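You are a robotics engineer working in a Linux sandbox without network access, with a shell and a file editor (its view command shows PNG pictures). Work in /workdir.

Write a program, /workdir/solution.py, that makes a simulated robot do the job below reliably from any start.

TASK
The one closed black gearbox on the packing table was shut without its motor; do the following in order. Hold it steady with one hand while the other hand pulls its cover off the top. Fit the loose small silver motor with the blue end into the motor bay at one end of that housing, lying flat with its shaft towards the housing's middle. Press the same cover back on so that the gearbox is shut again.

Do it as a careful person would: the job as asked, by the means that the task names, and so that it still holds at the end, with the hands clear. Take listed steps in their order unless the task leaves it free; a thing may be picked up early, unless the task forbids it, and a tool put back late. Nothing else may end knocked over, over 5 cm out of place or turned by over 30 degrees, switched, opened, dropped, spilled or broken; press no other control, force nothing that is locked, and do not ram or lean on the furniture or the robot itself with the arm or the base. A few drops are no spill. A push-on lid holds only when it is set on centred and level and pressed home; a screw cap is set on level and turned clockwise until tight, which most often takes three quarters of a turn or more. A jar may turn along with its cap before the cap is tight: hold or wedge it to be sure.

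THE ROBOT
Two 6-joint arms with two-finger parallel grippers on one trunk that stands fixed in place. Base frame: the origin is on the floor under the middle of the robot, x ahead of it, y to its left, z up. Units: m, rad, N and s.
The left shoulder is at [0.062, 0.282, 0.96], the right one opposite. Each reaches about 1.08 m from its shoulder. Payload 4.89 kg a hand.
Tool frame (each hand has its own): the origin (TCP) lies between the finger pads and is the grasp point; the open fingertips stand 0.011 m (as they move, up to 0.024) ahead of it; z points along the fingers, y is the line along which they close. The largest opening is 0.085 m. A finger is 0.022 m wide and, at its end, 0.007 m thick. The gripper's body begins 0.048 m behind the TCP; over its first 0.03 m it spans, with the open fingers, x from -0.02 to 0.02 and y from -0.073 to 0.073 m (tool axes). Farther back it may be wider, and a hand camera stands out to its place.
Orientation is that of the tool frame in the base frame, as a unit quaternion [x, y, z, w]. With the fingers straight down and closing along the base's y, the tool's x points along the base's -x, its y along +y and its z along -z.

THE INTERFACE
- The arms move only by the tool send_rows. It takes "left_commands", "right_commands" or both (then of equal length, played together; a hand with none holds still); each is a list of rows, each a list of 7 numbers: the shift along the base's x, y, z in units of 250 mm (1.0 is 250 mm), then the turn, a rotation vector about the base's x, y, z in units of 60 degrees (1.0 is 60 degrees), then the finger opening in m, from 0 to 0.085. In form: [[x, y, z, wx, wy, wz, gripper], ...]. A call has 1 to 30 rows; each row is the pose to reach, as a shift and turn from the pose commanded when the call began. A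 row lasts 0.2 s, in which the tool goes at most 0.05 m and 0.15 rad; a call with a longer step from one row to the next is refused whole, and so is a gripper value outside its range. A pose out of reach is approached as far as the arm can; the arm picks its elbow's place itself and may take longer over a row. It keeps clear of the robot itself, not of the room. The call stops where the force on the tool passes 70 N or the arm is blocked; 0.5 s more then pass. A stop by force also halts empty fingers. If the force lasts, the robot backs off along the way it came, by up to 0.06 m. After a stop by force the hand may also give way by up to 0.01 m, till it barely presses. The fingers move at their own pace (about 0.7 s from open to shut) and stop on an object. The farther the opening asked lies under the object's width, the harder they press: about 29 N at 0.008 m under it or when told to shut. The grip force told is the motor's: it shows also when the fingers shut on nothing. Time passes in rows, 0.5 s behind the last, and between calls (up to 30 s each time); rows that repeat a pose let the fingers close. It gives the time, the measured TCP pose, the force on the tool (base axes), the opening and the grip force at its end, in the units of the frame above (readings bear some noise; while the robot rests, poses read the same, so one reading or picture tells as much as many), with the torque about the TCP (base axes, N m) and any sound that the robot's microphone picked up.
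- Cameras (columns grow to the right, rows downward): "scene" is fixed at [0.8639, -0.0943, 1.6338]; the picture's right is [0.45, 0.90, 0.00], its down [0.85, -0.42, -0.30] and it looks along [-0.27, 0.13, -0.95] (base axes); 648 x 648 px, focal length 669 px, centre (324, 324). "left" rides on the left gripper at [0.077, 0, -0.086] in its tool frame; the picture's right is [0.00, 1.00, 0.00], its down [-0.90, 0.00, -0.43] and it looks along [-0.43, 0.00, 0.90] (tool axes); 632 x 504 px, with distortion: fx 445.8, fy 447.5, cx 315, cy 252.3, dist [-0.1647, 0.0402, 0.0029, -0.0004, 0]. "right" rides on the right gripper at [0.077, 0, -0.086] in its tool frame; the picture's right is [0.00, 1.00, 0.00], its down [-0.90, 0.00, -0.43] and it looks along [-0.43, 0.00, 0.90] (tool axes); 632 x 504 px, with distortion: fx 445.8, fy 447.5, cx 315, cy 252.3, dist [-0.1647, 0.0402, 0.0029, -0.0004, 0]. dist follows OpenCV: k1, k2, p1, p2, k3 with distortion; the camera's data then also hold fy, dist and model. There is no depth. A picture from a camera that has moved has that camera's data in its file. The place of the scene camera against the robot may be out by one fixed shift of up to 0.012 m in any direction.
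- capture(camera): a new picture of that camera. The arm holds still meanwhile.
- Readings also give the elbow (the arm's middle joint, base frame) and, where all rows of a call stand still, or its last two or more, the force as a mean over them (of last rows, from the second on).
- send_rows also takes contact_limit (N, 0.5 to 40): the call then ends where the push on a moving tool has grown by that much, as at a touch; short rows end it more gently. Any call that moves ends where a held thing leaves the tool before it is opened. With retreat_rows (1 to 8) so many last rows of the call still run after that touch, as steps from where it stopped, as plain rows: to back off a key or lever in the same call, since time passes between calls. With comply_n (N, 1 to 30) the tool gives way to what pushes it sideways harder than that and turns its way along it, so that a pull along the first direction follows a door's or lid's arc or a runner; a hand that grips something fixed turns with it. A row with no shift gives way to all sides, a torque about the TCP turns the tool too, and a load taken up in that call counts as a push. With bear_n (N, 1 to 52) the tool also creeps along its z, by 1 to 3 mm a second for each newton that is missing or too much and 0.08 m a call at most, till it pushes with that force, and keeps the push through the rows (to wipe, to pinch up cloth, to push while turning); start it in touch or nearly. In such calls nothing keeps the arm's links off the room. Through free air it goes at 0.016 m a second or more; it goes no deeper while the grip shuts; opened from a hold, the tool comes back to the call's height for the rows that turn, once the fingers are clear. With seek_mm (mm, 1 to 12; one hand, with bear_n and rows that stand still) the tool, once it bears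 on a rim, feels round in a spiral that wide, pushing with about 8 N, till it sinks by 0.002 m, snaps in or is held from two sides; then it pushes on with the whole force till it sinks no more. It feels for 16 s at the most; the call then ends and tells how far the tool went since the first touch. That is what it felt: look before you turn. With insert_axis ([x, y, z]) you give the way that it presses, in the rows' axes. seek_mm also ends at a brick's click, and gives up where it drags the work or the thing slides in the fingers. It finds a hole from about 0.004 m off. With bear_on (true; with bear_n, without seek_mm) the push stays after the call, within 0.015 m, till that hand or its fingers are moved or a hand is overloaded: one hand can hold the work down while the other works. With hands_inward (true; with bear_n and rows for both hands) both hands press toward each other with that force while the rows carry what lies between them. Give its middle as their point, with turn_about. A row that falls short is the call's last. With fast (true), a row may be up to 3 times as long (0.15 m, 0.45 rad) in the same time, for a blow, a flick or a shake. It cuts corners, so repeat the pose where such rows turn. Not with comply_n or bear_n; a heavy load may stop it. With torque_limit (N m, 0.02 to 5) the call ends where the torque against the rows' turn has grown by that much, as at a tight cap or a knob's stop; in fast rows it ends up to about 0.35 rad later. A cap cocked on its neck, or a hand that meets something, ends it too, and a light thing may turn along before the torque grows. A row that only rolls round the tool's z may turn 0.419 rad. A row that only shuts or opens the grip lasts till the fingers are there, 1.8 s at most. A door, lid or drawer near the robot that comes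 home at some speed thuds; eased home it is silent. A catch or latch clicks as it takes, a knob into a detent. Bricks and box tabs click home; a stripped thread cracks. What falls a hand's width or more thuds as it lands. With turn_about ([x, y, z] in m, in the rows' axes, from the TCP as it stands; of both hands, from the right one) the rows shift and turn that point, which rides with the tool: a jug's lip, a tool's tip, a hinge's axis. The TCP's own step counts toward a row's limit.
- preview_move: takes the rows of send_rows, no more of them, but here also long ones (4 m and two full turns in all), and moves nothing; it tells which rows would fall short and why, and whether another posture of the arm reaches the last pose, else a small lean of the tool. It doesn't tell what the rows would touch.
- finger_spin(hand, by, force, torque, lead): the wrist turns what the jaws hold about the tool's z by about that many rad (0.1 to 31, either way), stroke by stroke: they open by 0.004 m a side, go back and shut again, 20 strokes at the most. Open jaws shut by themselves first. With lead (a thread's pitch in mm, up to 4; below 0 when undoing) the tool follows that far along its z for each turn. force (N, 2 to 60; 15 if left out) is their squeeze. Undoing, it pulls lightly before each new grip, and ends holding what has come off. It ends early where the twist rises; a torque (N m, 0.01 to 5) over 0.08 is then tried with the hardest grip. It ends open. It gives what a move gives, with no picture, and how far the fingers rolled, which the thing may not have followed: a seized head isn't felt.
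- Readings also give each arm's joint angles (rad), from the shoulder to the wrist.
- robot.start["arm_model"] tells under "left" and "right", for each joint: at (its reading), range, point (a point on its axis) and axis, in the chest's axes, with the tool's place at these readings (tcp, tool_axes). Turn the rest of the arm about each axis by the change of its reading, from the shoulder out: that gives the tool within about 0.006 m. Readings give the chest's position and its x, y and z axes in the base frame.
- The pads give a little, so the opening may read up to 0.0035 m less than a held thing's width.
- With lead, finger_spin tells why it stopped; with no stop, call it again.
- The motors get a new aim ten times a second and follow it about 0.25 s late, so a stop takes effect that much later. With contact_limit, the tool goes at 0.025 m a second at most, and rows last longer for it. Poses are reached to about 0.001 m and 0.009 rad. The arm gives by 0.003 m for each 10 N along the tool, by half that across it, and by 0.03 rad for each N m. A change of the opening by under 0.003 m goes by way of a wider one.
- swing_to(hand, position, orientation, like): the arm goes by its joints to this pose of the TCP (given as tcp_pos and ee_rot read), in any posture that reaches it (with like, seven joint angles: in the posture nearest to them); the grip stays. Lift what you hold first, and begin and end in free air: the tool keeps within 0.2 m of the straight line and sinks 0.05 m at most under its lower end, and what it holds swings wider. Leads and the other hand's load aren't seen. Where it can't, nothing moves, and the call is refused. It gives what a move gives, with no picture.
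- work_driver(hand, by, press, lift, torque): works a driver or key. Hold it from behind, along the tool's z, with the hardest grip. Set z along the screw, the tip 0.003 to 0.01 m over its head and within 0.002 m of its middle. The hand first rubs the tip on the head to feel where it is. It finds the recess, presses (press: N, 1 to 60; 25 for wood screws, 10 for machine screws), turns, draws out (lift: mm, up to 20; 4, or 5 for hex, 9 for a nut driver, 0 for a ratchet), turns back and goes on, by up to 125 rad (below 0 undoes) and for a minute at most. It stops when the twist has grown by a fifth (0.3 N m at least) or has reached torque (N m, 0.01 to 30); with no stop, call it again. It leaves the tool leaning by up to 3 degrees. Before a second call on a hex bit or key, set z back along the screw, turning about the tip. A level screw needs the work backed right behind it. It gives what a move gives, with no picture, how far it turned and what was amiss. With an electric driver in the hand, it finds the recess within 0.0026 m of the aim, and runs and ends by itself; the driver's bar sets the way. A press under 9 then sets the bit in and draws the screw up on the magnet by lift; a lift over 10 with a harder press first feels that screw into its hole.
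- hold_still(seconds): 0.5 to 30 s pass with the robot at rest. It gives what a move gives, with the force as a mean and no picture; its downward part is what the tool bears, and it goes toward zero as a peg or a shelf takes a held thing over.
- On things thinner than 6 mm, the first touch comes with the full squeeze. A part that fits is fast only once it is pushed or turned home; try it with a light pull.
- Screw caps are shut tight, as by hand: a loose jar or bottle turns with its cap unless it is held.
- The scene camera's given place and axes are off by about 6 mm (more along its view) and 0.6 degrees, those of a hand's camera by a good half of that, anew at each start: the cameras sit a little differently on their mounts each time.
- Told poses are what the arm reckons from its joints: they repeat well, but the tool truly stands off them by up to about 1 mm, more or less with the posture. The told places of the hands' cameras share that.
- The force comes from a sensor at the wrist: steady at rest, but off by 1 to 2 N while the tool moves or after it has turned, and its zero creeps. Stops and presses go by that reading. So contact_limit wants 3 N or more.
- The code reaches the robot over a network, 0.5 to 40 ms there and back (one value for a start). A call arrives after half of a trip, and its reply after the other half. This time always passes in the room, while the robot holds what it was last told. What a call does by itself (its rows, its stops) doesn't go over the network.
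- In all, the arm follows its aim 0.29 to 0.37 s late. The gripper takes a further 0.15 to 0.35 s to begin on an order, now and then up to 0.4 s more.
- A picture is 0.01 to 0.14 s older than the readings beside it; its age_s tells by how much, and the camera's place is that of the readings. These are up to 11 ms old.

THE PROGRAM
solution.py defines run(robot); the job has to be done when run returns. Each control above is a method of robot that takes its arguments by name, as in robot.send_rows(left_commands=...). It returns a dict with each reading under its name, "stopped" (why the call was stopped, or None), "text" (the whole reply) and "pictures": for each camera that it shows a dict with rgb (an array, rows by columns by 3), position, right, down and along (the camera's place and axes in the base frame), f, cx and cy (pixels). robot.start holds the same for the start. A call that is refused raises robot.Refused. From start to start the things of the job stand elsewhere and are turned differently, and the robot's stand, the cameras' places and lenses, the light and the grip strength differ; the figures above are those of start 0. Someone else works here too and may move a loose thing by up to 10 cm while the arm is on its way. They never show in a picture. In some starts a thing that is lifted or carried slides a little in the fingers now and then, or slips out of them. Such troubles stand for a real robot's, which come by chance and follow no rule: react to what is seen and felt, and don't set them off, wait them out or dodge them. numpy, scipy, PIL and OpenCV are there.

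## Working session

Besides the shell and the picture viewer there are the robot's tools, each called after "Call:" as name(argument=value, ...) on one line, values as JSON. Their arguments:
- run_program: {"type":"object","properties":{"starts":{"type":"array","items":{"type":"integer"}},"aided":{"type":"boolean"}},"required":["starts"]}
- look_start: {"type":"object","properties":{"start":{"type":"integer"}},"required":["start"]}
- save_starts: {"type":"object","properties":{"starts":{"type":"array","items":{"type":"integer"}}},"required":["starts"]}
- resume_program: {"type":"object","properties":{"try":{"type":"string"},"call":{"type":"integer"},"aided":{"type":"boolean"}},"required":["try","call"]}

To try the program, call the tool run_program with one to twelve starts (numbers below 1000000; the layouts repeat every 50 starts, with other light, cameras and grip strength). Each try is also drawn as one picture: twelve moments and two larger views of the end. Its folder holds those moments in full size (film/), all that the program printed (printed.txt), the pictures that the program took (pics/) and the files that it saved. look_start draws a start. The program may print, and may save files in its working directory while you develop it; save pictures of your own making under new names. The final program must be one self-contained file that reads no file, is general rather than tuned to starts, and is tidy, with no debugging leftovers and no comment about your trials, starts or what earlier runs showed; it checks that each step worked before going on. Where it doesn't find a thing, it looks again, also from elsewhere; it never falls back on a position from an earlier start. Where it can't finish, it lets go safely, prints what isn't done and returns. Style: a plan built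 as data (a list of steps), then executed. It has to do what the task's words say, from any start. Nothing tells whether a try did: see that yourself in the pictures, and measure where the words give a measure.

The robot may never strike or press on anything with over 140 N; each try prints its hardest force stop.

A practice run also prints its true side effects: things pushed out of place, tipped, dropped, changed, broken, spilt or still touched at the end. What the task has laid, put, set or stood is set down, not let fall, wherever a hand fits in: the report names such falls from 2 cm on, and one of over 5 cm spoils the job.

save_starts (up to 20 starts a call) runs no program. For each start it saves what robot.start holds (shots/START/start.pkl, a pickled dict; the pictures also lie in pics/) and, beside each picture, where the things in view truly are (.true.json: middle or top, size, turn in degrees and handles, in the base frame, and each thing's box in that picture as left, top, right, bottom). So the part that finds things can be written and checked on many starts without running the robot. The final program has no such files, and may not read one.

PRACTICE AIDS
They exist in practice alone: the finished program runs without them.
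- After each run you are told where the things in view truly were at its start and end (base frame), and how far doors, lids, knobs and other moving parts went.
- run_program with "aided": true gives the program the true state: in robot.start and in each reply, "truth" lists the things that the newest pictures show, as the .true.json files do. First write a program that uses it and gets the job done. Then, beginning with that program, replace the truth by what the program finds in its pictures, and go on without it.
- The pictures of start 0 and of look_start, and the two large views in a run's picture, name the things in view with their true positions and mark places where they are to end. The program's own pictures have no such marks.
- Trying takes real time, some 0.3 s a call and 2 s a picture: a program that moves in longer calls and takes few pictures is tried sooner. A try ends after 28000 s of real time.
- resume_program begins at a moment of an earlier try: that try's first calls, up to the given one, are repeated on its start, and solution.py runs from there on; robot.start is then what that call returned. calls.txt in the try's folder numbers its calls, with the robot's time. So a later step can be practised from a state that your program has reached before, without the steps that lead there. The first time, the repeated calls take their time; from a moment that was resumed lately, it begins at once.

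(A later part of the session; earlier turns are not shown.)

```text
truly, at the end (base frame, m): closed gearbox middle [0.791, -0.012, 0.765], turned 45.0 degrees; toy motor middle [0.765, -0.039, 0.77], turned 44.0 degrees; motor bay top [0.764, -0.039, 0.762], turned 45.0 degrees; gearbox cover middle [0.791, -0.012, 0.776], turned 45.0 degrees; second second spares cabinet drawer middle [1.0, 0.149, 0.935], slid to 0.0 (shut 0.0, open 0.125); second left spares cabinet drawer middle [0.932, 0.218, 0.935], slid to 0.0 (shut 0.0, open 0.125); third second spares cabinet drawer middle [1.0, 0.149, 0.862], slid to 0.0 (shut 0.0, open 0.125); third left spares cabinet drawer middle [0.932, 0.218, 0.862], slid to 0.0 (shut 0.0, open 0.125); top left spares cabinet drawer middle [0.932, 0.218, 1.008], slid to 0.0 (shut 0.0, open 0.125); bottom second spares cabinet drawer middle [1.0, 0.149, 0.789], slid to 0.0 (shut 0.0, open 0.125); third third spares cabinet drawer middle [1.069, 0.081, 0.862], slid to 0.0 (shut 0.0, open 0.125); bottom left spares cabinet drawer middle [0.932, 0.218, 0.789], slid to 0.0 (shut 0.0, open 0.125); bottom third spares cabinet drawer middle [1.069, 0.081, 0.789], slid to 0.0 (shut 0.0, open 0.125); third right spares cabinet drawer middle [1.137, 0.012, 0.862], slid to 0.0 (shut 0.0, open 0.125); bottom right spares cabinet drawer middle [1.137, 0.012, 0.789], slid to 0.0 (shut 0.0, open 0.125)
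truly, parts that move: top left spares cabinet drawer slides from 0 (shut) to 125 (open) mm: 0 at the start, 0 to 0 on the way, 0 at the end; second left spares cabinet drawer slides from 0 (shut) to 125 (open) mm: 0 at the start, 0 to 0 on the way, 0 at the end; third left spares cabinet drawer slides from 0 (shut) to 125 (open) mm: 0 at the start, 0 to 0 on the way, 0 at the end; bottom left spares cabinet drawer slides from 0 (shut) to 125 (open) mm: 0 at the start, 0 to 0 on the way, 0 at the end; second second spares cabinet drawer slides from 0 (shut) to 125 (open) mm: 0 at the start, 0 to 0 on the way, 0 at the end; third second spares cabinet drawer slides from 0 (shut) to 125 (open) mm: 0 at the start, 0 to 0 on the way, 0 at the end; bottom second spares cabinet drawer slides from 0 (shut) to 125 (open) mm: 0 at the start, 0 to 0 on the way, 0 at the end; third third spares cabinet drawer slides from 0 (shut) to 125 (open) mm: 0 at the start, 0 to 0 on the way, 0 at the end
Could not bring the gearbox to the holding hand: the gearbox slipped out of the fingers.
The motor is fitted and the gearbox is shut.

start 7409: the program ran to its end; ended at 239 s after 146 calls; force stops 0; side effects: none; picture: runs/039_start7409/film.png
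truly, at the start (base frame, m): closed gearbox middle [0.723, -0.016, 0.765], turned 45.0 degrees; toy motor middle [0.673, 0.143, 0.768], turned 45.0 degrees; motor bay top [0.696, -0.044, 0.762], turned 45.0 degrees; top left spares cabinet drawer middle [0.896, 0.183, 1.008], slid to 0.0 (shut 0.0, open 0.125); second left spares cabinet drawer middle [0.896, 0.183, 0.935], slid to 0.0 (shut 0.0, open 0.125); third left spares cabinet drawer middle [0.896, 0.183, 0.862], slid to 0.0 (shut 0.0, open 0.125); gearbox cover middle [0.723, -0.016, 0.776], turned 45.0 degrees; bottom left spares cabinet drawer middle [0.896, 0.183, 0.789], slid to 0.0 (shut 0.0, open 0.125); top second spares cabinet drawer middle [0.965, 0.114, 1.008], slid to 0.0 (shut 0.0, open 0.125); second second spares cabinet drawer middle [0.965, 0.114, 0.935], slid to 0.0 (shut 0.0, open 0.125); third second spares cabinet drawer middle [0.965, 0.114, 0.862], slid to 0.0 (shut 0.0, open 0.125)
truly, at the end (base frame, m): closed gearbox middle [0.726, -0.015, 0.765], turned 45.0 degrees; toy motor middle [0.7, -0.042, 0.77], turned 45.0 degrees; motor bay top [0.699, -0.043, 0.762], turned 45.0 degrees; gearbox cover middle [0.726, -0.015, 0.776], turned 45.0 degrees; second left spares cabinet drawer middle [0.896, 0.183, 0.935], slid to 0.0 (shut 0.0, open 0.125); third left spares cabinet drawer middle [0.896, 0.183, 0.862], slid to 0.0 (shut 0.0, open 0.125); second second spares cabinet drawer middle [0.965, 0.114, 0.935], slid to 0.0 (shut 0.0, open 0.125); top left spares cabinet drawer middle [0.896, 0.183, 1.008], slid to 0.0 (shut 0.0, open 0.125); third second spares cabinet drawer middle [0.965, 0.114, 0.862], slid to 0.0 (shut 0.0, open 0.125); top second spares cabinet drawer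 middle [0.965, 0.114, 1.008], slid to 0.0 (shut 0.0, open 0.125); bottom left spares cabinet drawer middle [0.896, 0.183, 0.789], slid to 0.0 (shut 0.0, open 0.125); bottom second spares cabinet drawer middle [0.965, 0.114, 0.789], slid to 0.0 (shut 0.0, open 0.125); second third spares cabinet drawer middle [1.033, 0.046, 0.935], slid to 0.0 (shut 0.0, open 0.125); third third spares cabinet drawer middle [1.033, 0.046, 0.862], slid to 0.0 (shut 0.0, open 0.125); bottom third spares cabinet drawer middle [1.033, 0.046, 0.789], slid to 0.0 (shut 0.0, open 0.125); third right spares cabinet drawer middle [1.102, -0.023, 0.862], slid to 0.0 (shut 0.0, open 0.125)
truly, parts that move: top left spares cabinet drawer slides from 0 (shut) to 125 (open) mm: 0 at the start, 0 to 0 on the way, 0 at the end; second left spares cabinet drawer slides from 0 (shut) to 125 (open) mm: 0 at the start, 0 to 0 on the way, 0 at the end; third left spares cabinet drawer slides from 0 (shut) to 125 (open) mm: 0 at the start, 0 to 0 on the way, 0 at the end; bottom left spares cabinet drawer slides from 0 (shut) to 125 (open) mm: 0 at the start, 0 to 0 on the way, 0 at the end; top second spares cabinet drawer slides from 0 (shut) to 125 (open) mm: 0 at the start, 0 to 0 on the way, 0 at the end; second second spares cabinet drawer slides from 0 (shut) to 125 (open) mm: 0 at the start, 0 to 0 on the way, 0 at the end; third second spares cabinet drawer slides from 0 (shut) to 125 (open) mm: 0 at the start, 0 to 0 on the way, 0 at the end; bottom second spares cabinet drawer slides from 0 (shut) to 125 (open) mm: 0 at the start, 0 to 0 on the way, 0 at the end
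The motor is fitted and the gearbox is shut.

start 7512: the program ran to its end; ended at 331 s after 205 calls; force stops 0; side effects: none; picture: runs/039_start7512/film.png
truly, at the start (base frame, m): closed gearbox middle [0.779, -0.069, 0.765], turned 45.0 degrees; toy motor middle [0.925, 0.014, 0.768], turned -106.0 degrees; motor bay top [0.752, -0.096, 0.762], turned 45.0 degrees; top left spares cabinet drawer middle [0.931, 0.218, 1.008], slid to 0.0 (shut 0.0, open 0.125); second left spares cabinet drawer middle [0.931, 0.218, 0.935], slid to 0.0 (shut 0.0, open 0.125); third left spares cabinet drawer middle [0.931, 0.218, 0.862], slid to 0.0 (shut 0.0, open 0.125); bottom left spares cabinet drawer middle [0.931, 0.218, 0.789], slid to 0.0 (shut 0.0, open 0.125); top second spares cabinet drawer middle [1.0, 0.15, 1.008], slid to 0.0 (shut 0.0, open 0.125); second second spares cabinet drawer middle [1.0, 0.15, 0.935], slid to 0.0 (shut 0.0, open 0.125); third second spares cabinet drawer middle [1.0, 0.15, 0.862], slid to 0.0 (shut 0.0, open 0.125); gearbox cover middle [0.779, -0.069, 0.776], turned 45.0 degrees; bottom second spares cabinet drawer middle [1.0, 0.15, 0.789], slid to 0.0 (shut 0.0, open 0.125); top third spares cabinet drawer middle [1.069, 0.081, 1.008], slid to 0.0 (shut 0.0, open 0.125); second third spares cabinet drawer middle [1.069, 0.081, 0.935], slid to 0.0 (shut 0.0, open 0.125); third third spares cabinet drawer middle [1.069, 0.081, 0.862], slid to 0.0 (shut 0.0, open 0.125); bottom third spares cabinet drawer middle [1.069, 0.081, 0.789], slid to 0.0 (shut 0.0, open 0.125)
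truly, at the end (base frame, m): closed gearbox middle [0.779, -0.073, 0.765], turned 45.0 degrees; toy motor middle [0.752, -0.099, 0.77], turned 45.0 degrees; motor bay top [0.751, -0.1, 0.762], turned 45.0 degrees; gearbox cover middle [0.779, -0.073, 0.776], turned 45.0 degrees; second second spares cabinet drawer middle [1.0, 0.15, 0.935], slid to 0.0 (shut 0.0, open 0.125); third second spares cabinet drawer middle [1.0, 0.15, 0.862], slid to 0.0 (shut 0.0, open 0.125); top second spares cabinet drawer middle [1.0, 0.15, 1.008], slid to 0.0 (shut 0.0, open 0.125); toothed rack middle [1.04, 0.052, 0.775], turned -29.0 degrees; second third spares cabinet drawer middle [1.069, 0.081, 0.935], slid to 0.0 (shut 0.0, open 0.125); second left spares cabinet drawer middle [0.931, 0.218, 0.935], slid to 0.0 (shut 0.0, open 0.125); third third spares cabinet drawer middle [1.069, 0.081, 0.862], slid to 0.0 (shut 0.0, open 0.125); third left spares cabinet drawer middle [0.931, 0.218, 0.862], slid to 0.0 (shut 0.0, open 0.125); top third spares cabinet drawer middle [1.069, 0.081, 1.008], slid to 0.0 (shut 0.0, open 0.125); top left spares cabinet drawer middle [0.931, 0.218, 1.008], slid to 0.0 (shut 0.0, open 0.125); bottom second spares cabinet drawer middle [1.0, 0.15, 0.789], slid to 0.0 (shut 0.0, open 0.125); bottom third spares cabinet drawer middle [1.069, 0.081, 0.789], slid to 0.0 (shut 0.0, open 0.125)
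truly, parts that move: top left spares cabinet drawer slides from 0 (shut) to 125 (open) mm: 0 at the start, 0 to 0 on the way, 0 at the end; second left spares cabinet drawer slides from 0 (shut) to 125 (open) mm: 0 at the start, 0 to 0 on the way, 0 at the end; third left spares cabinet drawer slides from 0 (shut) to 125 (open) mm: 0 at the start, 0 to 0 on the way, 0 at the end; bottom left spares cabinet drawer slides from 0 (shut) to 125 (open) mm: 0 at the start, 0 to 0 on the way, 0 at the end; top second spares cabinet drawer slides from 0 (shut) to 125 (open) mm: 0 at the start, 0 to 0 on the way, 0 at the end; second second spares cabinet drawer slides from 0 (shut) to 125 (open) mm: 0 at the start, 0 to 0 on the way, 0 at the end; third second spares cabinet drawer slides from 0 (shut) to 125 (open) mm: 0 at the start, 0 to 0 on the way, 0 at the end; bottom second spares cabinet drawer slides from 0 (shut) to 125 (open) mm: 0 at the start, 0 to 0 on the way, 0 at the end
Could not bring the gearbox to the holding hand: the gearbox slipped out of the fingers.
Could not put the gearbox back: the gearbox slipped out of the fingers.
The motor is fitted and the gearbox is shut.

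start 7614: the program ran to its end; ended at 263 s after 153 calls; force stops 0; side effects: none; picture: runs/039_start7614/film.png
truly, at the start (base frame, m): closed gearbox middle [0.831, -0.123, 0.765], turned 45.0 degrees; toy motor middle [0.731, -0.059, 0.768], turned -137.0 degrees; motor bay top [0.803, -0.151, 0.762], turned 45.0 degrees; second left spares cabinet drawer middle [0.896, 0.183, 0.935], slid to 0.0 (shut 0.0, open 0.125); third left spares cabinet drawer middle [0.896, 0.183, 0.862], slid to 0.0 (shut 0.0, open 0.125); bottom left spares cabinet drawer middle [0.896, 0.183, 0.789], slid to 0.0 (shut 0.0, open 0.125); gearbox cover middle [0.831, -0.123, 0.776], turned 45.0 degrees
truly, at the end (base frame, m): closed gearbox middle [0.831, -0.122, 0.765], turned 45.0 degrees; toy motor middle [0.804, -0.149, 0.77], turned 45.0 degrees; motor bay top [0.803, -0.15, 0.762], turned 45.0 degrees; gearbox cover middle [0.831, -0.122, 0.776], turned 45.0 degrees; second third spares cabinet drawer middle [1.033, 0.046, 0.935], slid to 0.0 (shut 0.0, open 0.125); toothed rack middle [1.005, 0.016, 0.775], turned -29.0 degrees; third third spares cabinet drawer middle [1.033, 0.046, 0.862], slid to 0.0 (shut 0.0, open 0.125); second second spares cabinet drawer middle [0.965, 0.115, 0.935], slid to 0.0 (shut 0.0, open 0.125); third second spares cabinet drawer middle [0.965, 0.115, 0.862], slid to 0.0 (shut 0.0, open 0.125); bottom third spares cabinet drawer middle [1.033, 0.046, 0.789], slid to 0.0 (shut 0.0, open 0.125); third right spares cabinet drawer middle [1.102, -0.023, 0.862], slid to 0.0 (shut 0.0, open 0.125); toothed rack middle [1.033, 0.039, 0.775], turned -52.0 degrees; bottom second spares cabinet drawer middle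 [0.965, 0.115, 0.789], slid to 0.0 (shut 0.0, open 0.125); second left spares cabinet drawer middle [0.896, 0.183, 0.935], slid to 0.0 (shut 0.0, open 0.125); bottom right spares cabinet drawer middle [1.102, -0.023, 0.789], slid to 0.0 (shut 0.0, open 0.125); third left spares cabinet drawer middle [0.896, 0.183, 0.862], slid to 0.0 (shut 0.0, open 0.125)
truly, parts that move: second left spares cabinet drawer slides from 0 (shut) to 125 (open) mm: 0 at the start, 0 to 0 on the way, 0 at the end; third left spares cabinet drawer slides from 0 (shut) to 125 (open) mm: 0 at the start, 0 to 0 on the way, 0 at the end; bottom left spares cabinet drawer slides from 0 (shut) to 125 (open) mm: 0 at the start, 0 to 0 on the way, 0 at the end; top left spares cabinet drawer slides from 0 (shut) to 125 (open) mm: 0 at the start, 0 to 0 on the way, 0 at the end; second second spares cabinet drawer slides from 0 (shut) to 125 (open) mm: 0 at the start, 0 to 0 on the way, 0 at the end; third second spares cabinet drawer slides from 0 (shut) to 125 (open) mm: 0 at the start, 0 to 0 on the way, 0 at the end; bottom second spares cabinet drawer slides from 0 (shut) to 125 (open) mm: 0 at the start, 0 to 0 on the way, 0 at the end; second third spares cabinet drawer slides from 0 (shut) to 125 (open) mm: 0 at the start, 0 to 0 on the way, 0 at the end
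The motor is fitted and the gearbox is shut.

start 7716: the program ran to its end; ended at 260 s after 162 calls; force stops 0; side effects: none; picture: runs/039_start7716/film.png
truly, at the start (base frame, m): closed gearbox middle [0.746, 0.032, 0.765], turned 45.0 degrees; toy motor middle [0.829, 0.127, 0.768], turned -114.0 degrees; motor bay top [0.719, 0.004, 0.762], turned 45.0 degrees; top left spares cabinet drawer middle [0.932, 0.218, 1.008], slid to 0.0 (shut 0.0, open 0.125); second left spares cabinet drawer middle [0.932, 0.218, 0.935], slid to 0.0 (shut 0.0, open 0.125); third left spares cabinet drawer middle [0.932, 0.218, 0.862], slid to 0.0 (shut 0.0, open 0.125); bottom left spares cabinet drawer middle [0.932, 0.218, 0.789], slid to 0.0 (shut 0.0, open 0.125); top second spares cabinet drawer middle [1.0, 0.149, 1.008], slid to 0.0 (shut 0.0, open 0.125); gearbox cover middle [0.746, 0.032, 0.776], turned 45.0 degrees; second second spares cabinet drawer middle [1.0, 0.149, 0.935], slid to 0.0 (shut 0.0, open 0.125); third second spares cabinet drawer middle [1.0, 0.149, 0.862], slid to 0.0 (shut 0.0, open 0.125); bottom second spares cabinet drawer middle [1.0, 0.149, 0.789], slid to 0.0 (shut 0.0, open 0.125)
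truly, at the end (base frame, m): closed gearbox middle [0.747, 0.034, 0.765], turned 45.0 degrees; toy motor middle [0.72, 0.008, 0.77], turned 44.0 degrees; motor bay top [0.719, 0.007, 0.762], turned 45.0 degrees; gearbox cover middle [0.747, 0.034, 0.776], turned 45.0 degrees; second left spares cabinet drawer middle [0.932, 0.218, 0.935], slid to 0.0 (shut 0.0, open 0.125); third left spares cabinet drawer middle [0.932, 0.218, 0.862], slid to 0.0 (shut 0.0, open 0.125); top left spares cabinet drawer middle [0.932, 0.218, 1.008], slid to 0.0 (shut 0.0, open 0.125); second second spares cabinet drawer middle [1.0, 0.149, 0.935], slid to 0.0 (shut 0.0, open 0.125); third second spares cabinet drawer middle [1.0, 0.149, 0.862], slid to 0.0 (shut 0.0, open 0.125); bottom left spares cabinet drawer middle [0.932, 0.218, 0.789], slid to 0.0 (shut 0.0, open 0.125); top second spares cabinet drawer middle [1.0, 0.149, 1.008], slid to 0.0 (shut 0.0, open 0.125); bottom second spares cabinet drawer middle [1.0, 0.149, 0.789], slid to 0.0 (shut 0.0, open 0.125); second third spares cabinet drawer middle [1.069, 0.081, 0.935], slid to 0.0 (shut 0.0, open 0.125); third third spares cabinet drawer middle [1.069, 0.081, 0.862], slid to 0.0 (shut 0.0, open 0.125); top third spares cabinet drawer middle [1.069, 0.081, 1.008], slid to 0.0 (shut 0.0, open 0.125); bottom third spares cabinet drawer middle [1.069, 0.081, 0.789], slid to 0.0 (shut 0.0, open 0.125)
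truly, parts that move: top left spares cabinet drawer slides from 0 (shut) to 125 (open) mm: 0 at the start, 0 to 0 on the way, 0 at the end; second left spares cabinet drawer slides from 0 (shut) to 125 (open) mm: 0 at the start, 0 to 0 on the way, 0 at the end; third left spares cabinet drawer slides from 0 (shut) to 125 (open) mm: 0 at the start, 0 to 0 on the way, 0 at the end; bottom left spares cabinet drawer slides from 0 (shut) to 125 (open) mm: 0 at the start, 0 to 0 on the way, 0 at the end; top second spares cabinet drawer slides from 0 (shut) to 125 (open) mm: 0 at the start, 0 to 0 on the way, 0 at the end; second second spares cabinet drawer slides from 0 (shut) to 125 (open) mm: 0 at the start, 0 to 0 on the way, 0 at the end; third second spares cabinet drawer slides from 0 (shut) to 125 (open) mm: 0 at the start, 0 to 0 on the way, 0 at the end; bottom second spares cabinet drawer slides from 0 (shut) to 125 (open) mm: 0 at the start, 0 to 0 on the way, 0 at the end
The motor is fitted and the gearbox is shut.

start 7819: the program ran to its end; ended at 270 s after 168 calls; force stops 0; side effects: none; picture: runs/039_start7819/film.png
truly, at the start (base frame, m): closed gearbox middle [0.781, -0.074, 0.765], turned 45.0 degrees; toy motor middle [0.691, -0.073, 0.768], turned -156.0 degrees; motor bay top [0.754, -0.102, 0.762], turned 45.0 degrees; top left spares cabinet drawer middle [0.932, 0.147, 1.008], slid to 0.0 (shut 0.0, open 0.125); second left spares cabinet drawer middle [0.932, 0.147, 0.935], slid to 0.0 (shut 0.0, open 0.125); third left spares cabinet drawer middle [0.932, 0.147, 0.862], slid to 0.0 (shut 0.0, open 0.125); bottom left spares cabinet drawer middle [0.932, 0.147, 0.789], slid to 0.0 (shut 0.0, open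 0.125); second second spares cabinet drawer middle [1.0, 0.079, 0.935], slid to 0.0 (shut 0.0, open 0.125); third second spares cabinet drawer middle [1.0, 0.079, 0.862], slid to 0.0 (shut 0.0, open 0.125); gearbox cover middle [0.781, -0.074, 0.776], turned 45.0 degrees; bottom second spares cabinet drawer middle [1.0, 0.079, 0.789], slid to 0.0 (shut 0.0, open 0.125)
truly, at the end (base frame, m): closed gearbox middle [0.782, -0.073, 0.765], turned 45.0 degrees; toy motor middle [0.755, -0.099, 0.77], turned 45.0 degrees; motor bay top [0.754, -0.1, 0.762], turned 45.0 degrees; gearbox cover middle [0.782, -0.073, 0.776], turned 45.0 degrees; second second spares cabinet drawer middle [1.0, 0.079, 0.935], slid to 0.0 (shut 0.0, open 0.125); second left spares cabinet drawer middle [0.932, 0.147, 0.935], slid to 0.0 (shut 0.0, open 0.125); third second spares cabinet drawer middle [1.0, 0.079, 0.862], slid to 0.0 (shut 0.0, open 0.125); third left spares cabinet drawer middle [0.932, 0.147, 0.862], slid to 0.0 (shut 0.0, open 0.125); top left spares cabinet drawer middle [0.932, 0.147, 1.008], slid to 0.0 (shut 0.0, open 0.125); bottom second spares cabinet drawer middle [1.0, 0.079, 0.789], slid to 0.0 (shut 0.0, open 0.125); bottom left spares cabinet drawer middle [0.932, 0.147, 0.789], slid to 0.0 (shut 0.0, open 0.125); third third spares cabinet drawer middle [1.069, 0.01, 0.862], slid to 0.0 (shut 0.0, open 0.125); bottom third spares cabinet drawer middle [1.069, 0.01, 0.789], slid to 0.0 (shut 0.0, open 0.125); bottom right spares cabinet drawer middle [1.137, -0.058, 0.789], slid to 0.0 (shut 0.0, open 0.125)
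truly, parts that move: top left spares cabinet drawer slides from 0 (shut) to 125 (open) mm: 0 at the start, 0 to 0 on the way, 0 at the end; second left spares cabinet drawer slides from 0 (shut) to 125 (open) mm: 0 at the start, 0 to 0 on the way, 0 at the end; third left spares cabinet drawer slides from 0 (shut) to 125 (open) mm: 0 at the start, 0 to 0 on the way, 0 at the end; bottom left spares cabinet drawer slides from 0 (shut) to 125 (open) mm: 0 at the start, 0 to 0 on the way, 0 at the end; second second spares cabinet drawer slides from 0 (shut) to 125 (open) mm: 0 at the start, 0 to 0 on the way, 0 at the end; third second spares cabinet drawer slides from 0 (shut) to 125 (open) mm: 0 at the start, 0 to 0 on the way, 0 at the end; bottom second spares cabinet drawer slides from 0 (shut) to 125 (open) mm: 0 at the start, 0 to 0 on the way, 0 at the end; third third spares cabinet drawer slides from 0 (shut) to 125 (open) mm: 0 at the start, 0 to 0 on the way, 0 at the end
The motor is fitted and the gearbox is shut.

start 7920: the program ran to its end; ended at 324 s after 197 calls; force stops 0; side effects: none; picture: runs/039_start7920/film.png
truly, at the start (base frame, m): closed gearbox middle [0.862, -0.084, 0.765], turned 45.0 degrees; toy motor middle [0.714, 0.072, 0.768], turned 114.0 degrees; motor bay top [0.835, -0.111, 0.762], turned 45.0 degrees; top left spares cabinet drawer middle [0.931, 0.218, 1.008], slid to 0.0 (shut 0.0, open 0.125); second left spares cabinet drawer middle [0.931, 0.218, 0.935], slid to 0.0 (shut 0.0, open 0.125); gearbox cover middle [0.862, -0.084, 0.776], turned 45.0 degrees; third left spares cabinet drawer middle [0.931, 0.218, 0.862], slid to 0.0 (shut 0.0, open 0.125)
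truly, at the end (base frame, m): closed gearbox middle [0.862, -0.083, 0.765], turned 45.0 degrees; toy motor middle [0.835, -0.111, 0.77], turned 45.0 degrees; motor bay top [0.834, -0.11, 0.762], turned 45.0 degrees; gearbox cover middle [0.862, -0.083, 0.776], turned 45.0 degrees; second third spares cabinet drawer middle [1.069, 0.081, 0.935], slid to 0.0 (shut 0.0, open 0.125); toothed rack middle [1.04, 0.052, 0.775], turned -29.0 degrees; third third spares cabinet drawer middle [1.069, 0.081, 0.862], slid to 0.0 (shut 0.0, open 0.125); second second spares cabinet drawer middle [1.0, 0.15, 0.935], slid to 0.0 (shut 0.0, open 0.125); third second spares cabinet drawer middle [1.0, 0.15, 0.862], slid to 0.0 (shut 0.0, open 0.125); top third spares cabinet drawer middle [1.069, 0.081, 1.008], slid to 0.0 (shut 0.0, open 0.125); top second spares cabinet drawer middle [1.0, 0.15, 1.008], slid to 0.0 (shut 0.0, open 0.125); bottom third spares cabinet drawer middle [1.069, 0.081, 0.789], slid to 0.0 (shut 0.0, open 0.125); third right spares cabinet drawer middle [1.137, 0.013, 0.862], slid to 0.0 (shut 0.0, open 0.125); toothed rack middle [1.068, 0.075, 0.775], turned -52.0 degrees; bottom second spares cabinet drawer middle [1.0, 0.15, 0.789], slid to 0.0 (shut 0.0, open 0.125); second left spares cabinet drawer middle [0.931, 0.218, 0.935], slid to 0.0 (shut 0.0, open 0.125)
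truly, parts that move: top left spares cabinet drawer slides from 0 (shut) to 125 (open) mm: 0 at the start, 0 to 0 on the way, 0 at the end; second left spares cabinet drawer slides from 0 (shut) to 125 (open) mm: 0 at the start, 0 to 0 on the way, 0 at the end; third left spares cabinet drawer slides from 0 (shut) to 125 (open) mm: 0 at the start, 0 to 0 on the way, 0 at the end; bottom left spares cabinet drawer slides from 0 (shut) to 125 (open) mm: 0 at the start, 0 to 0 on the way, 0 at the end; second second spares cabinet drawer slides from 0 (shut) to 125 (open) mm: 0 at the start, 0 to 0 on the way, 0 at the end; top second spares cabinet drawer slides from 0 (shut) to 125 (open) mm: 0 at the start, 0 to 0 on the way, 0 at the end; third second spares cabinet drawer slides from 0 (shut) to 125 (open) mm: 0 at the start, 0 to 0 on the way, 0 at the end; bottom second spares cabinet drawer slides from 0 (shut) to 125 (open) mm: 0 at the start, 0 to 0 on the way, 0 at the end
Could not bring the gearbox to the holding hand: the gearbox slipped out of the fingers.
Could not bring the gearbox to the holding hand: the gearbox could not be gripped where it lay.
Could not put the gearbox back: the gearbox slipped out of the fingers.
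The motor is fitted and the gearbox is shut.

start 8022: the program ran to its end; ended at 283 s after 166 calls; force stops 0; side effects: none; picture: runs/039_start8022/film.png
truly, at the start (base frame, m): closed gearbox middle [0.837, -0.2, 0.765], turned 45.0 degrees; toy motor middle [0.885, -0.048, 0.768], turned -45.0 degrees; motor bay top [0.809, -0.227, 0.762], turned 45.0 degrees; top left spares cabinet drawer middle [0.896, 0.112, 1.008], slid to 0.0 (shut 0.0, open 0.125); second left spares cabinet drawer middle [0.896, 0.112, 0.935], slid to 0.0 (shut 0.0, open 0.125); third left spares cabinet drawer middle [0.896, 0.112, 0.862], slid to 0.0 (shut 0.0, open 0.125); top second spares cabinet drawer middle [0.965, 0.044, 1.008], slid to 0.0 (shut 0.0, open 0.125); second second spares cabinet drawer middle [0.965, 0.044, 0.935], slid to 0.0 (shut 0.0, open 0.125); gearbox cover middle [0.837, -0.2, 0.776], turned 45.0 degrees; bottom left spares cabinet drawer middle [0.896, 0.112, 0.789], slid to 0.0 (shut 0.0, open 0.125)
truly, at the end (base frame, m): closed gearbox middle [0.837, -0.198, 0.765], turned 45.0 degrees; motor bay top [0.81, -0.226, 0.762], turned 45.0 degrees; gearbox cover middle [0.837, -0.198, 0.776], turned 45.0 degrees; second third spares cabinet drawer middle [1.033, -0.025, 0.935], slid to 0.0 (shut 0.0, open 0.125); toothed rack middle [1.005, -0.054, 0.775], turned -29.0 degrees; third third spares cabinet drawer middle [1.033, -0.025, 0.862], slid to 0.0 (shut 0.0, open 0.125); second second spares cabinet drawer middle [0.965, 0.044, 0.935], slid to 0.0 (shut 0.0, open 0.125); top third spares cabinet drawer middle [1.033, -0.025, 1.008], slid to 0.0 (shut 0.0, open 0.125); third second spares cabinet drawer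 middle [0.965, 0.044, 0.862], slid to 0.0 (shut 0.0, open 0.125); second right spares cabinet drawer middle [1.102, -0.093, 0.935], slid to 0.0 (shut 0.0, open 0.125); top second spares cabinet drawer middle [0.965, 0.044, 1.008], slid to 0.0 (shut 0.0, open 0.125); third right spares cabinet drawer middle [1.102, -0.093, 0.862], slid to 0.0 (shut 0.0, open 0.125); bottom third spares cabinet drawer middle [1.033, -0.025, 0.789], slid to 0.0 (shut 0.0, open 0.125); toothed rack middle [1.033, -0.031, 0.775], turned -52.0 degrees; top right spares cabinet drawer middle [1.102, -0.093, 1.008], slid to 0.0 (shut 0.0, open 0.125); bottom second spares cabinet drawer middle [0.965, 0.044, 0.789], slid to 0.0 (shut 0.0, open 0.125)
truly, parts that move: top left spares cabinet drawer slides from 0 (shut) to 125 (open) mm: 0 at the start, 0 to 0 on the way, 0 at the end; second left spares cabinet drawer slides from 0 (shut) to 125 (open) mm: 0 at the start, 0 to 0 on the way, 0 at the end; third left spares cabinet drawer slides from 0 (shut) to 125 (open) mm: 0 at the start, 0 to 0 on the way, 0 at the end; top second spares cabinet drawer slides from 0 (shut) to 125 (open) mm: 0 at the start, 0 to 0 on the way, 0 at the end; second second spares cabinet drawer slides from 0 (shut) to 125 (open) mm: 0 at the start, 0 to 0 on the way, 0 at the end; bottom left spares cabinet drawer slides from 0 (shut) to 125 (open) mm: 0 at the start, 0 to 0 on the way, 0 at the end; third second spares cabinet drawer slides from 0 (shut) to 125 (open) mm: 0 at the start, 0 to 0 on the way, 0 at the end; bottom second spares cabinet drawer slides from 0 (shut) to 125 (open) mm: 0 at the start, 0 to 0 on the way, 0 at the end
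The motor is fitted and the gearbox is shut.

start 8123: the program ran to its end; ended at 295 s after 183 calls; force stops 0; side effects: none; picture: runs/039_start8123/film.png
truly, at the start (base frame, m): closed gearbox middle [0.892, -0.113, 0.765], turned 45.0 degrees; toy motor middle [0.925, -0.007, 0.768], turned -139.0 degrees; motor bay top [0.864, -0.141, 0.762], turned 45.0 degrees; top left spares cabinet drawer middle [0.896, 0.254, 1.008], slid to 0.0 (shut 0.0, open 0.125); second left spares cabinet drawer middle [0.896, 0.254, 0.935], slid to 0.0 (shut 0.0, open 0.125); third left spares cabinet drawer middle [0.896, 0.254, 0.862], slid to 0.0 (shut 0.0, open 0.125); top second spares cabinet drawer middle [0.965, 0.185, 1.008], slid to 0.0 (shut 0.0, open 0.125); gearbox cover middle [0.892, -0.113, 0.776], turned 45.0 degrees; second second spares cabinet drawer middle [0.965, 0.185, 0.935], slid to 0.0 (shut 0.0, open 0.125); bottom left spares cabinet drawer middle [0.896, 0.254, 0.789], slid to 0.0 (shut 0.0, open 0.125)
truly, at the end (base frame, m): closed gearbox middle [0.894, -0.113, 0.765], turned 45.0 degrees; toy motor middle [0.867, -0.139, 0.77], turned 44.0 degrees; motor bay top [0.867, -0.14, 0.762], turned 45.0 degrees; gearbox cover middle [0.894, -0.113, 0.776], turned 44.0 degrees; second right spares cabinet drawer middle [1.102, 0.048, 0.935], slid to 0.0 (shut 0.0, open 0.125); third right spares cabinet drawer middle [1.102, 0.048, 0.862], slid to 0.0 (shut 0.0, open 0.125); second third spares cabinet drawer middle [1.033, 0.117, 0.935], slid to 0.0 (shut 0.0, open 0.125); toothed rack middle [1.005, 0.087, 0.775], turned -29.0 degrees; third third spares cabinet drawer middle [1.033, 0.117, 0.862], slid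 to 0.0 (shut 0.0, open 0.125); top right spares cabinet drawer middle [1.102, 0.048, 1.008], slid to 0.0 (shut 0.0, open 0.125); top third spares cabinet drawer middle [1.033, 0.117, 1.008], slid to 0.0 (shut 0.0, open 0.125); bottom right spares cabinet drawer middle [1.102, 0.048, 0.789], slid to 0.0 (shut 0.0, open 0.125); bottom third spares cabinet drawer middle [1.033, 0.117, 0.789], slid to 0.0 (shut 0.0, open 0.125); toothed rack middle [1.033, 0.11, 0.775], turned -52.0 degrees; second second spares cabinet drawer middle [0.965, 0.185, 0.935], slid to 0.0 (shut 0.0, open 0.125); third second spares cabinet drawer middle [0.965, 0.185, 0.862], slid to 0.0 (shut 0.0, open 0.125)
truly, parts that move: top left spares cabinet drawer slides from 0 (shut) to 125 (open) mm: 0 at the start, 0 to 0 on the way, 0 at the end; second left spares cabinet drawer slides from 0 (shut) to 125 (open) mm: 0 at the start, 0 to 0 on the way, 0 at the end; third left spares cabinet drawer slides from 0 (shut) to 125 (open) mm: 0 at the start, 0 to 0 on the way, 0 at the end; top second spares cabinet drawer slides from 0 (shut) to 125 (open) mm: 0 at the start, 0 to 0 on the way, 0 at the end; second second spares cabinet drawer slides from 0 (shut) to 125 (open) mm: 0 at the start, 0 to 0 on the way, 0 at the end; bottom left spares cabinet drawer slides from 0 (shut) to 125 (open) mm: 0 at the start, 0 to 0 on the way, 0 at the end; third second spares cabinet drawer slides from 0 (shut) to 125 (open) mm: 0 at the start, 0 to 0 on the way, 0 at the end; bottom second spares cabinet drawer slides from 0 (shut) to 125 (open) mm: 0 at the start, 0 to 0 on the way, 0 at the end
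The motor is fitted and the gearbox is shut.
```

```bash
cd /workdir && cmp solution.py bak/solution_039.py && echo same && python3 dev/lint.py; wc -l solution.py; ls | head -80
```

```text
same
unused ['run', '_', '__init__']
undefined set()
words []
1448 solution.py
bak
build.sh
crop.py
dev
lay.py
pics
runs
shots
solution.py
src
start0
```

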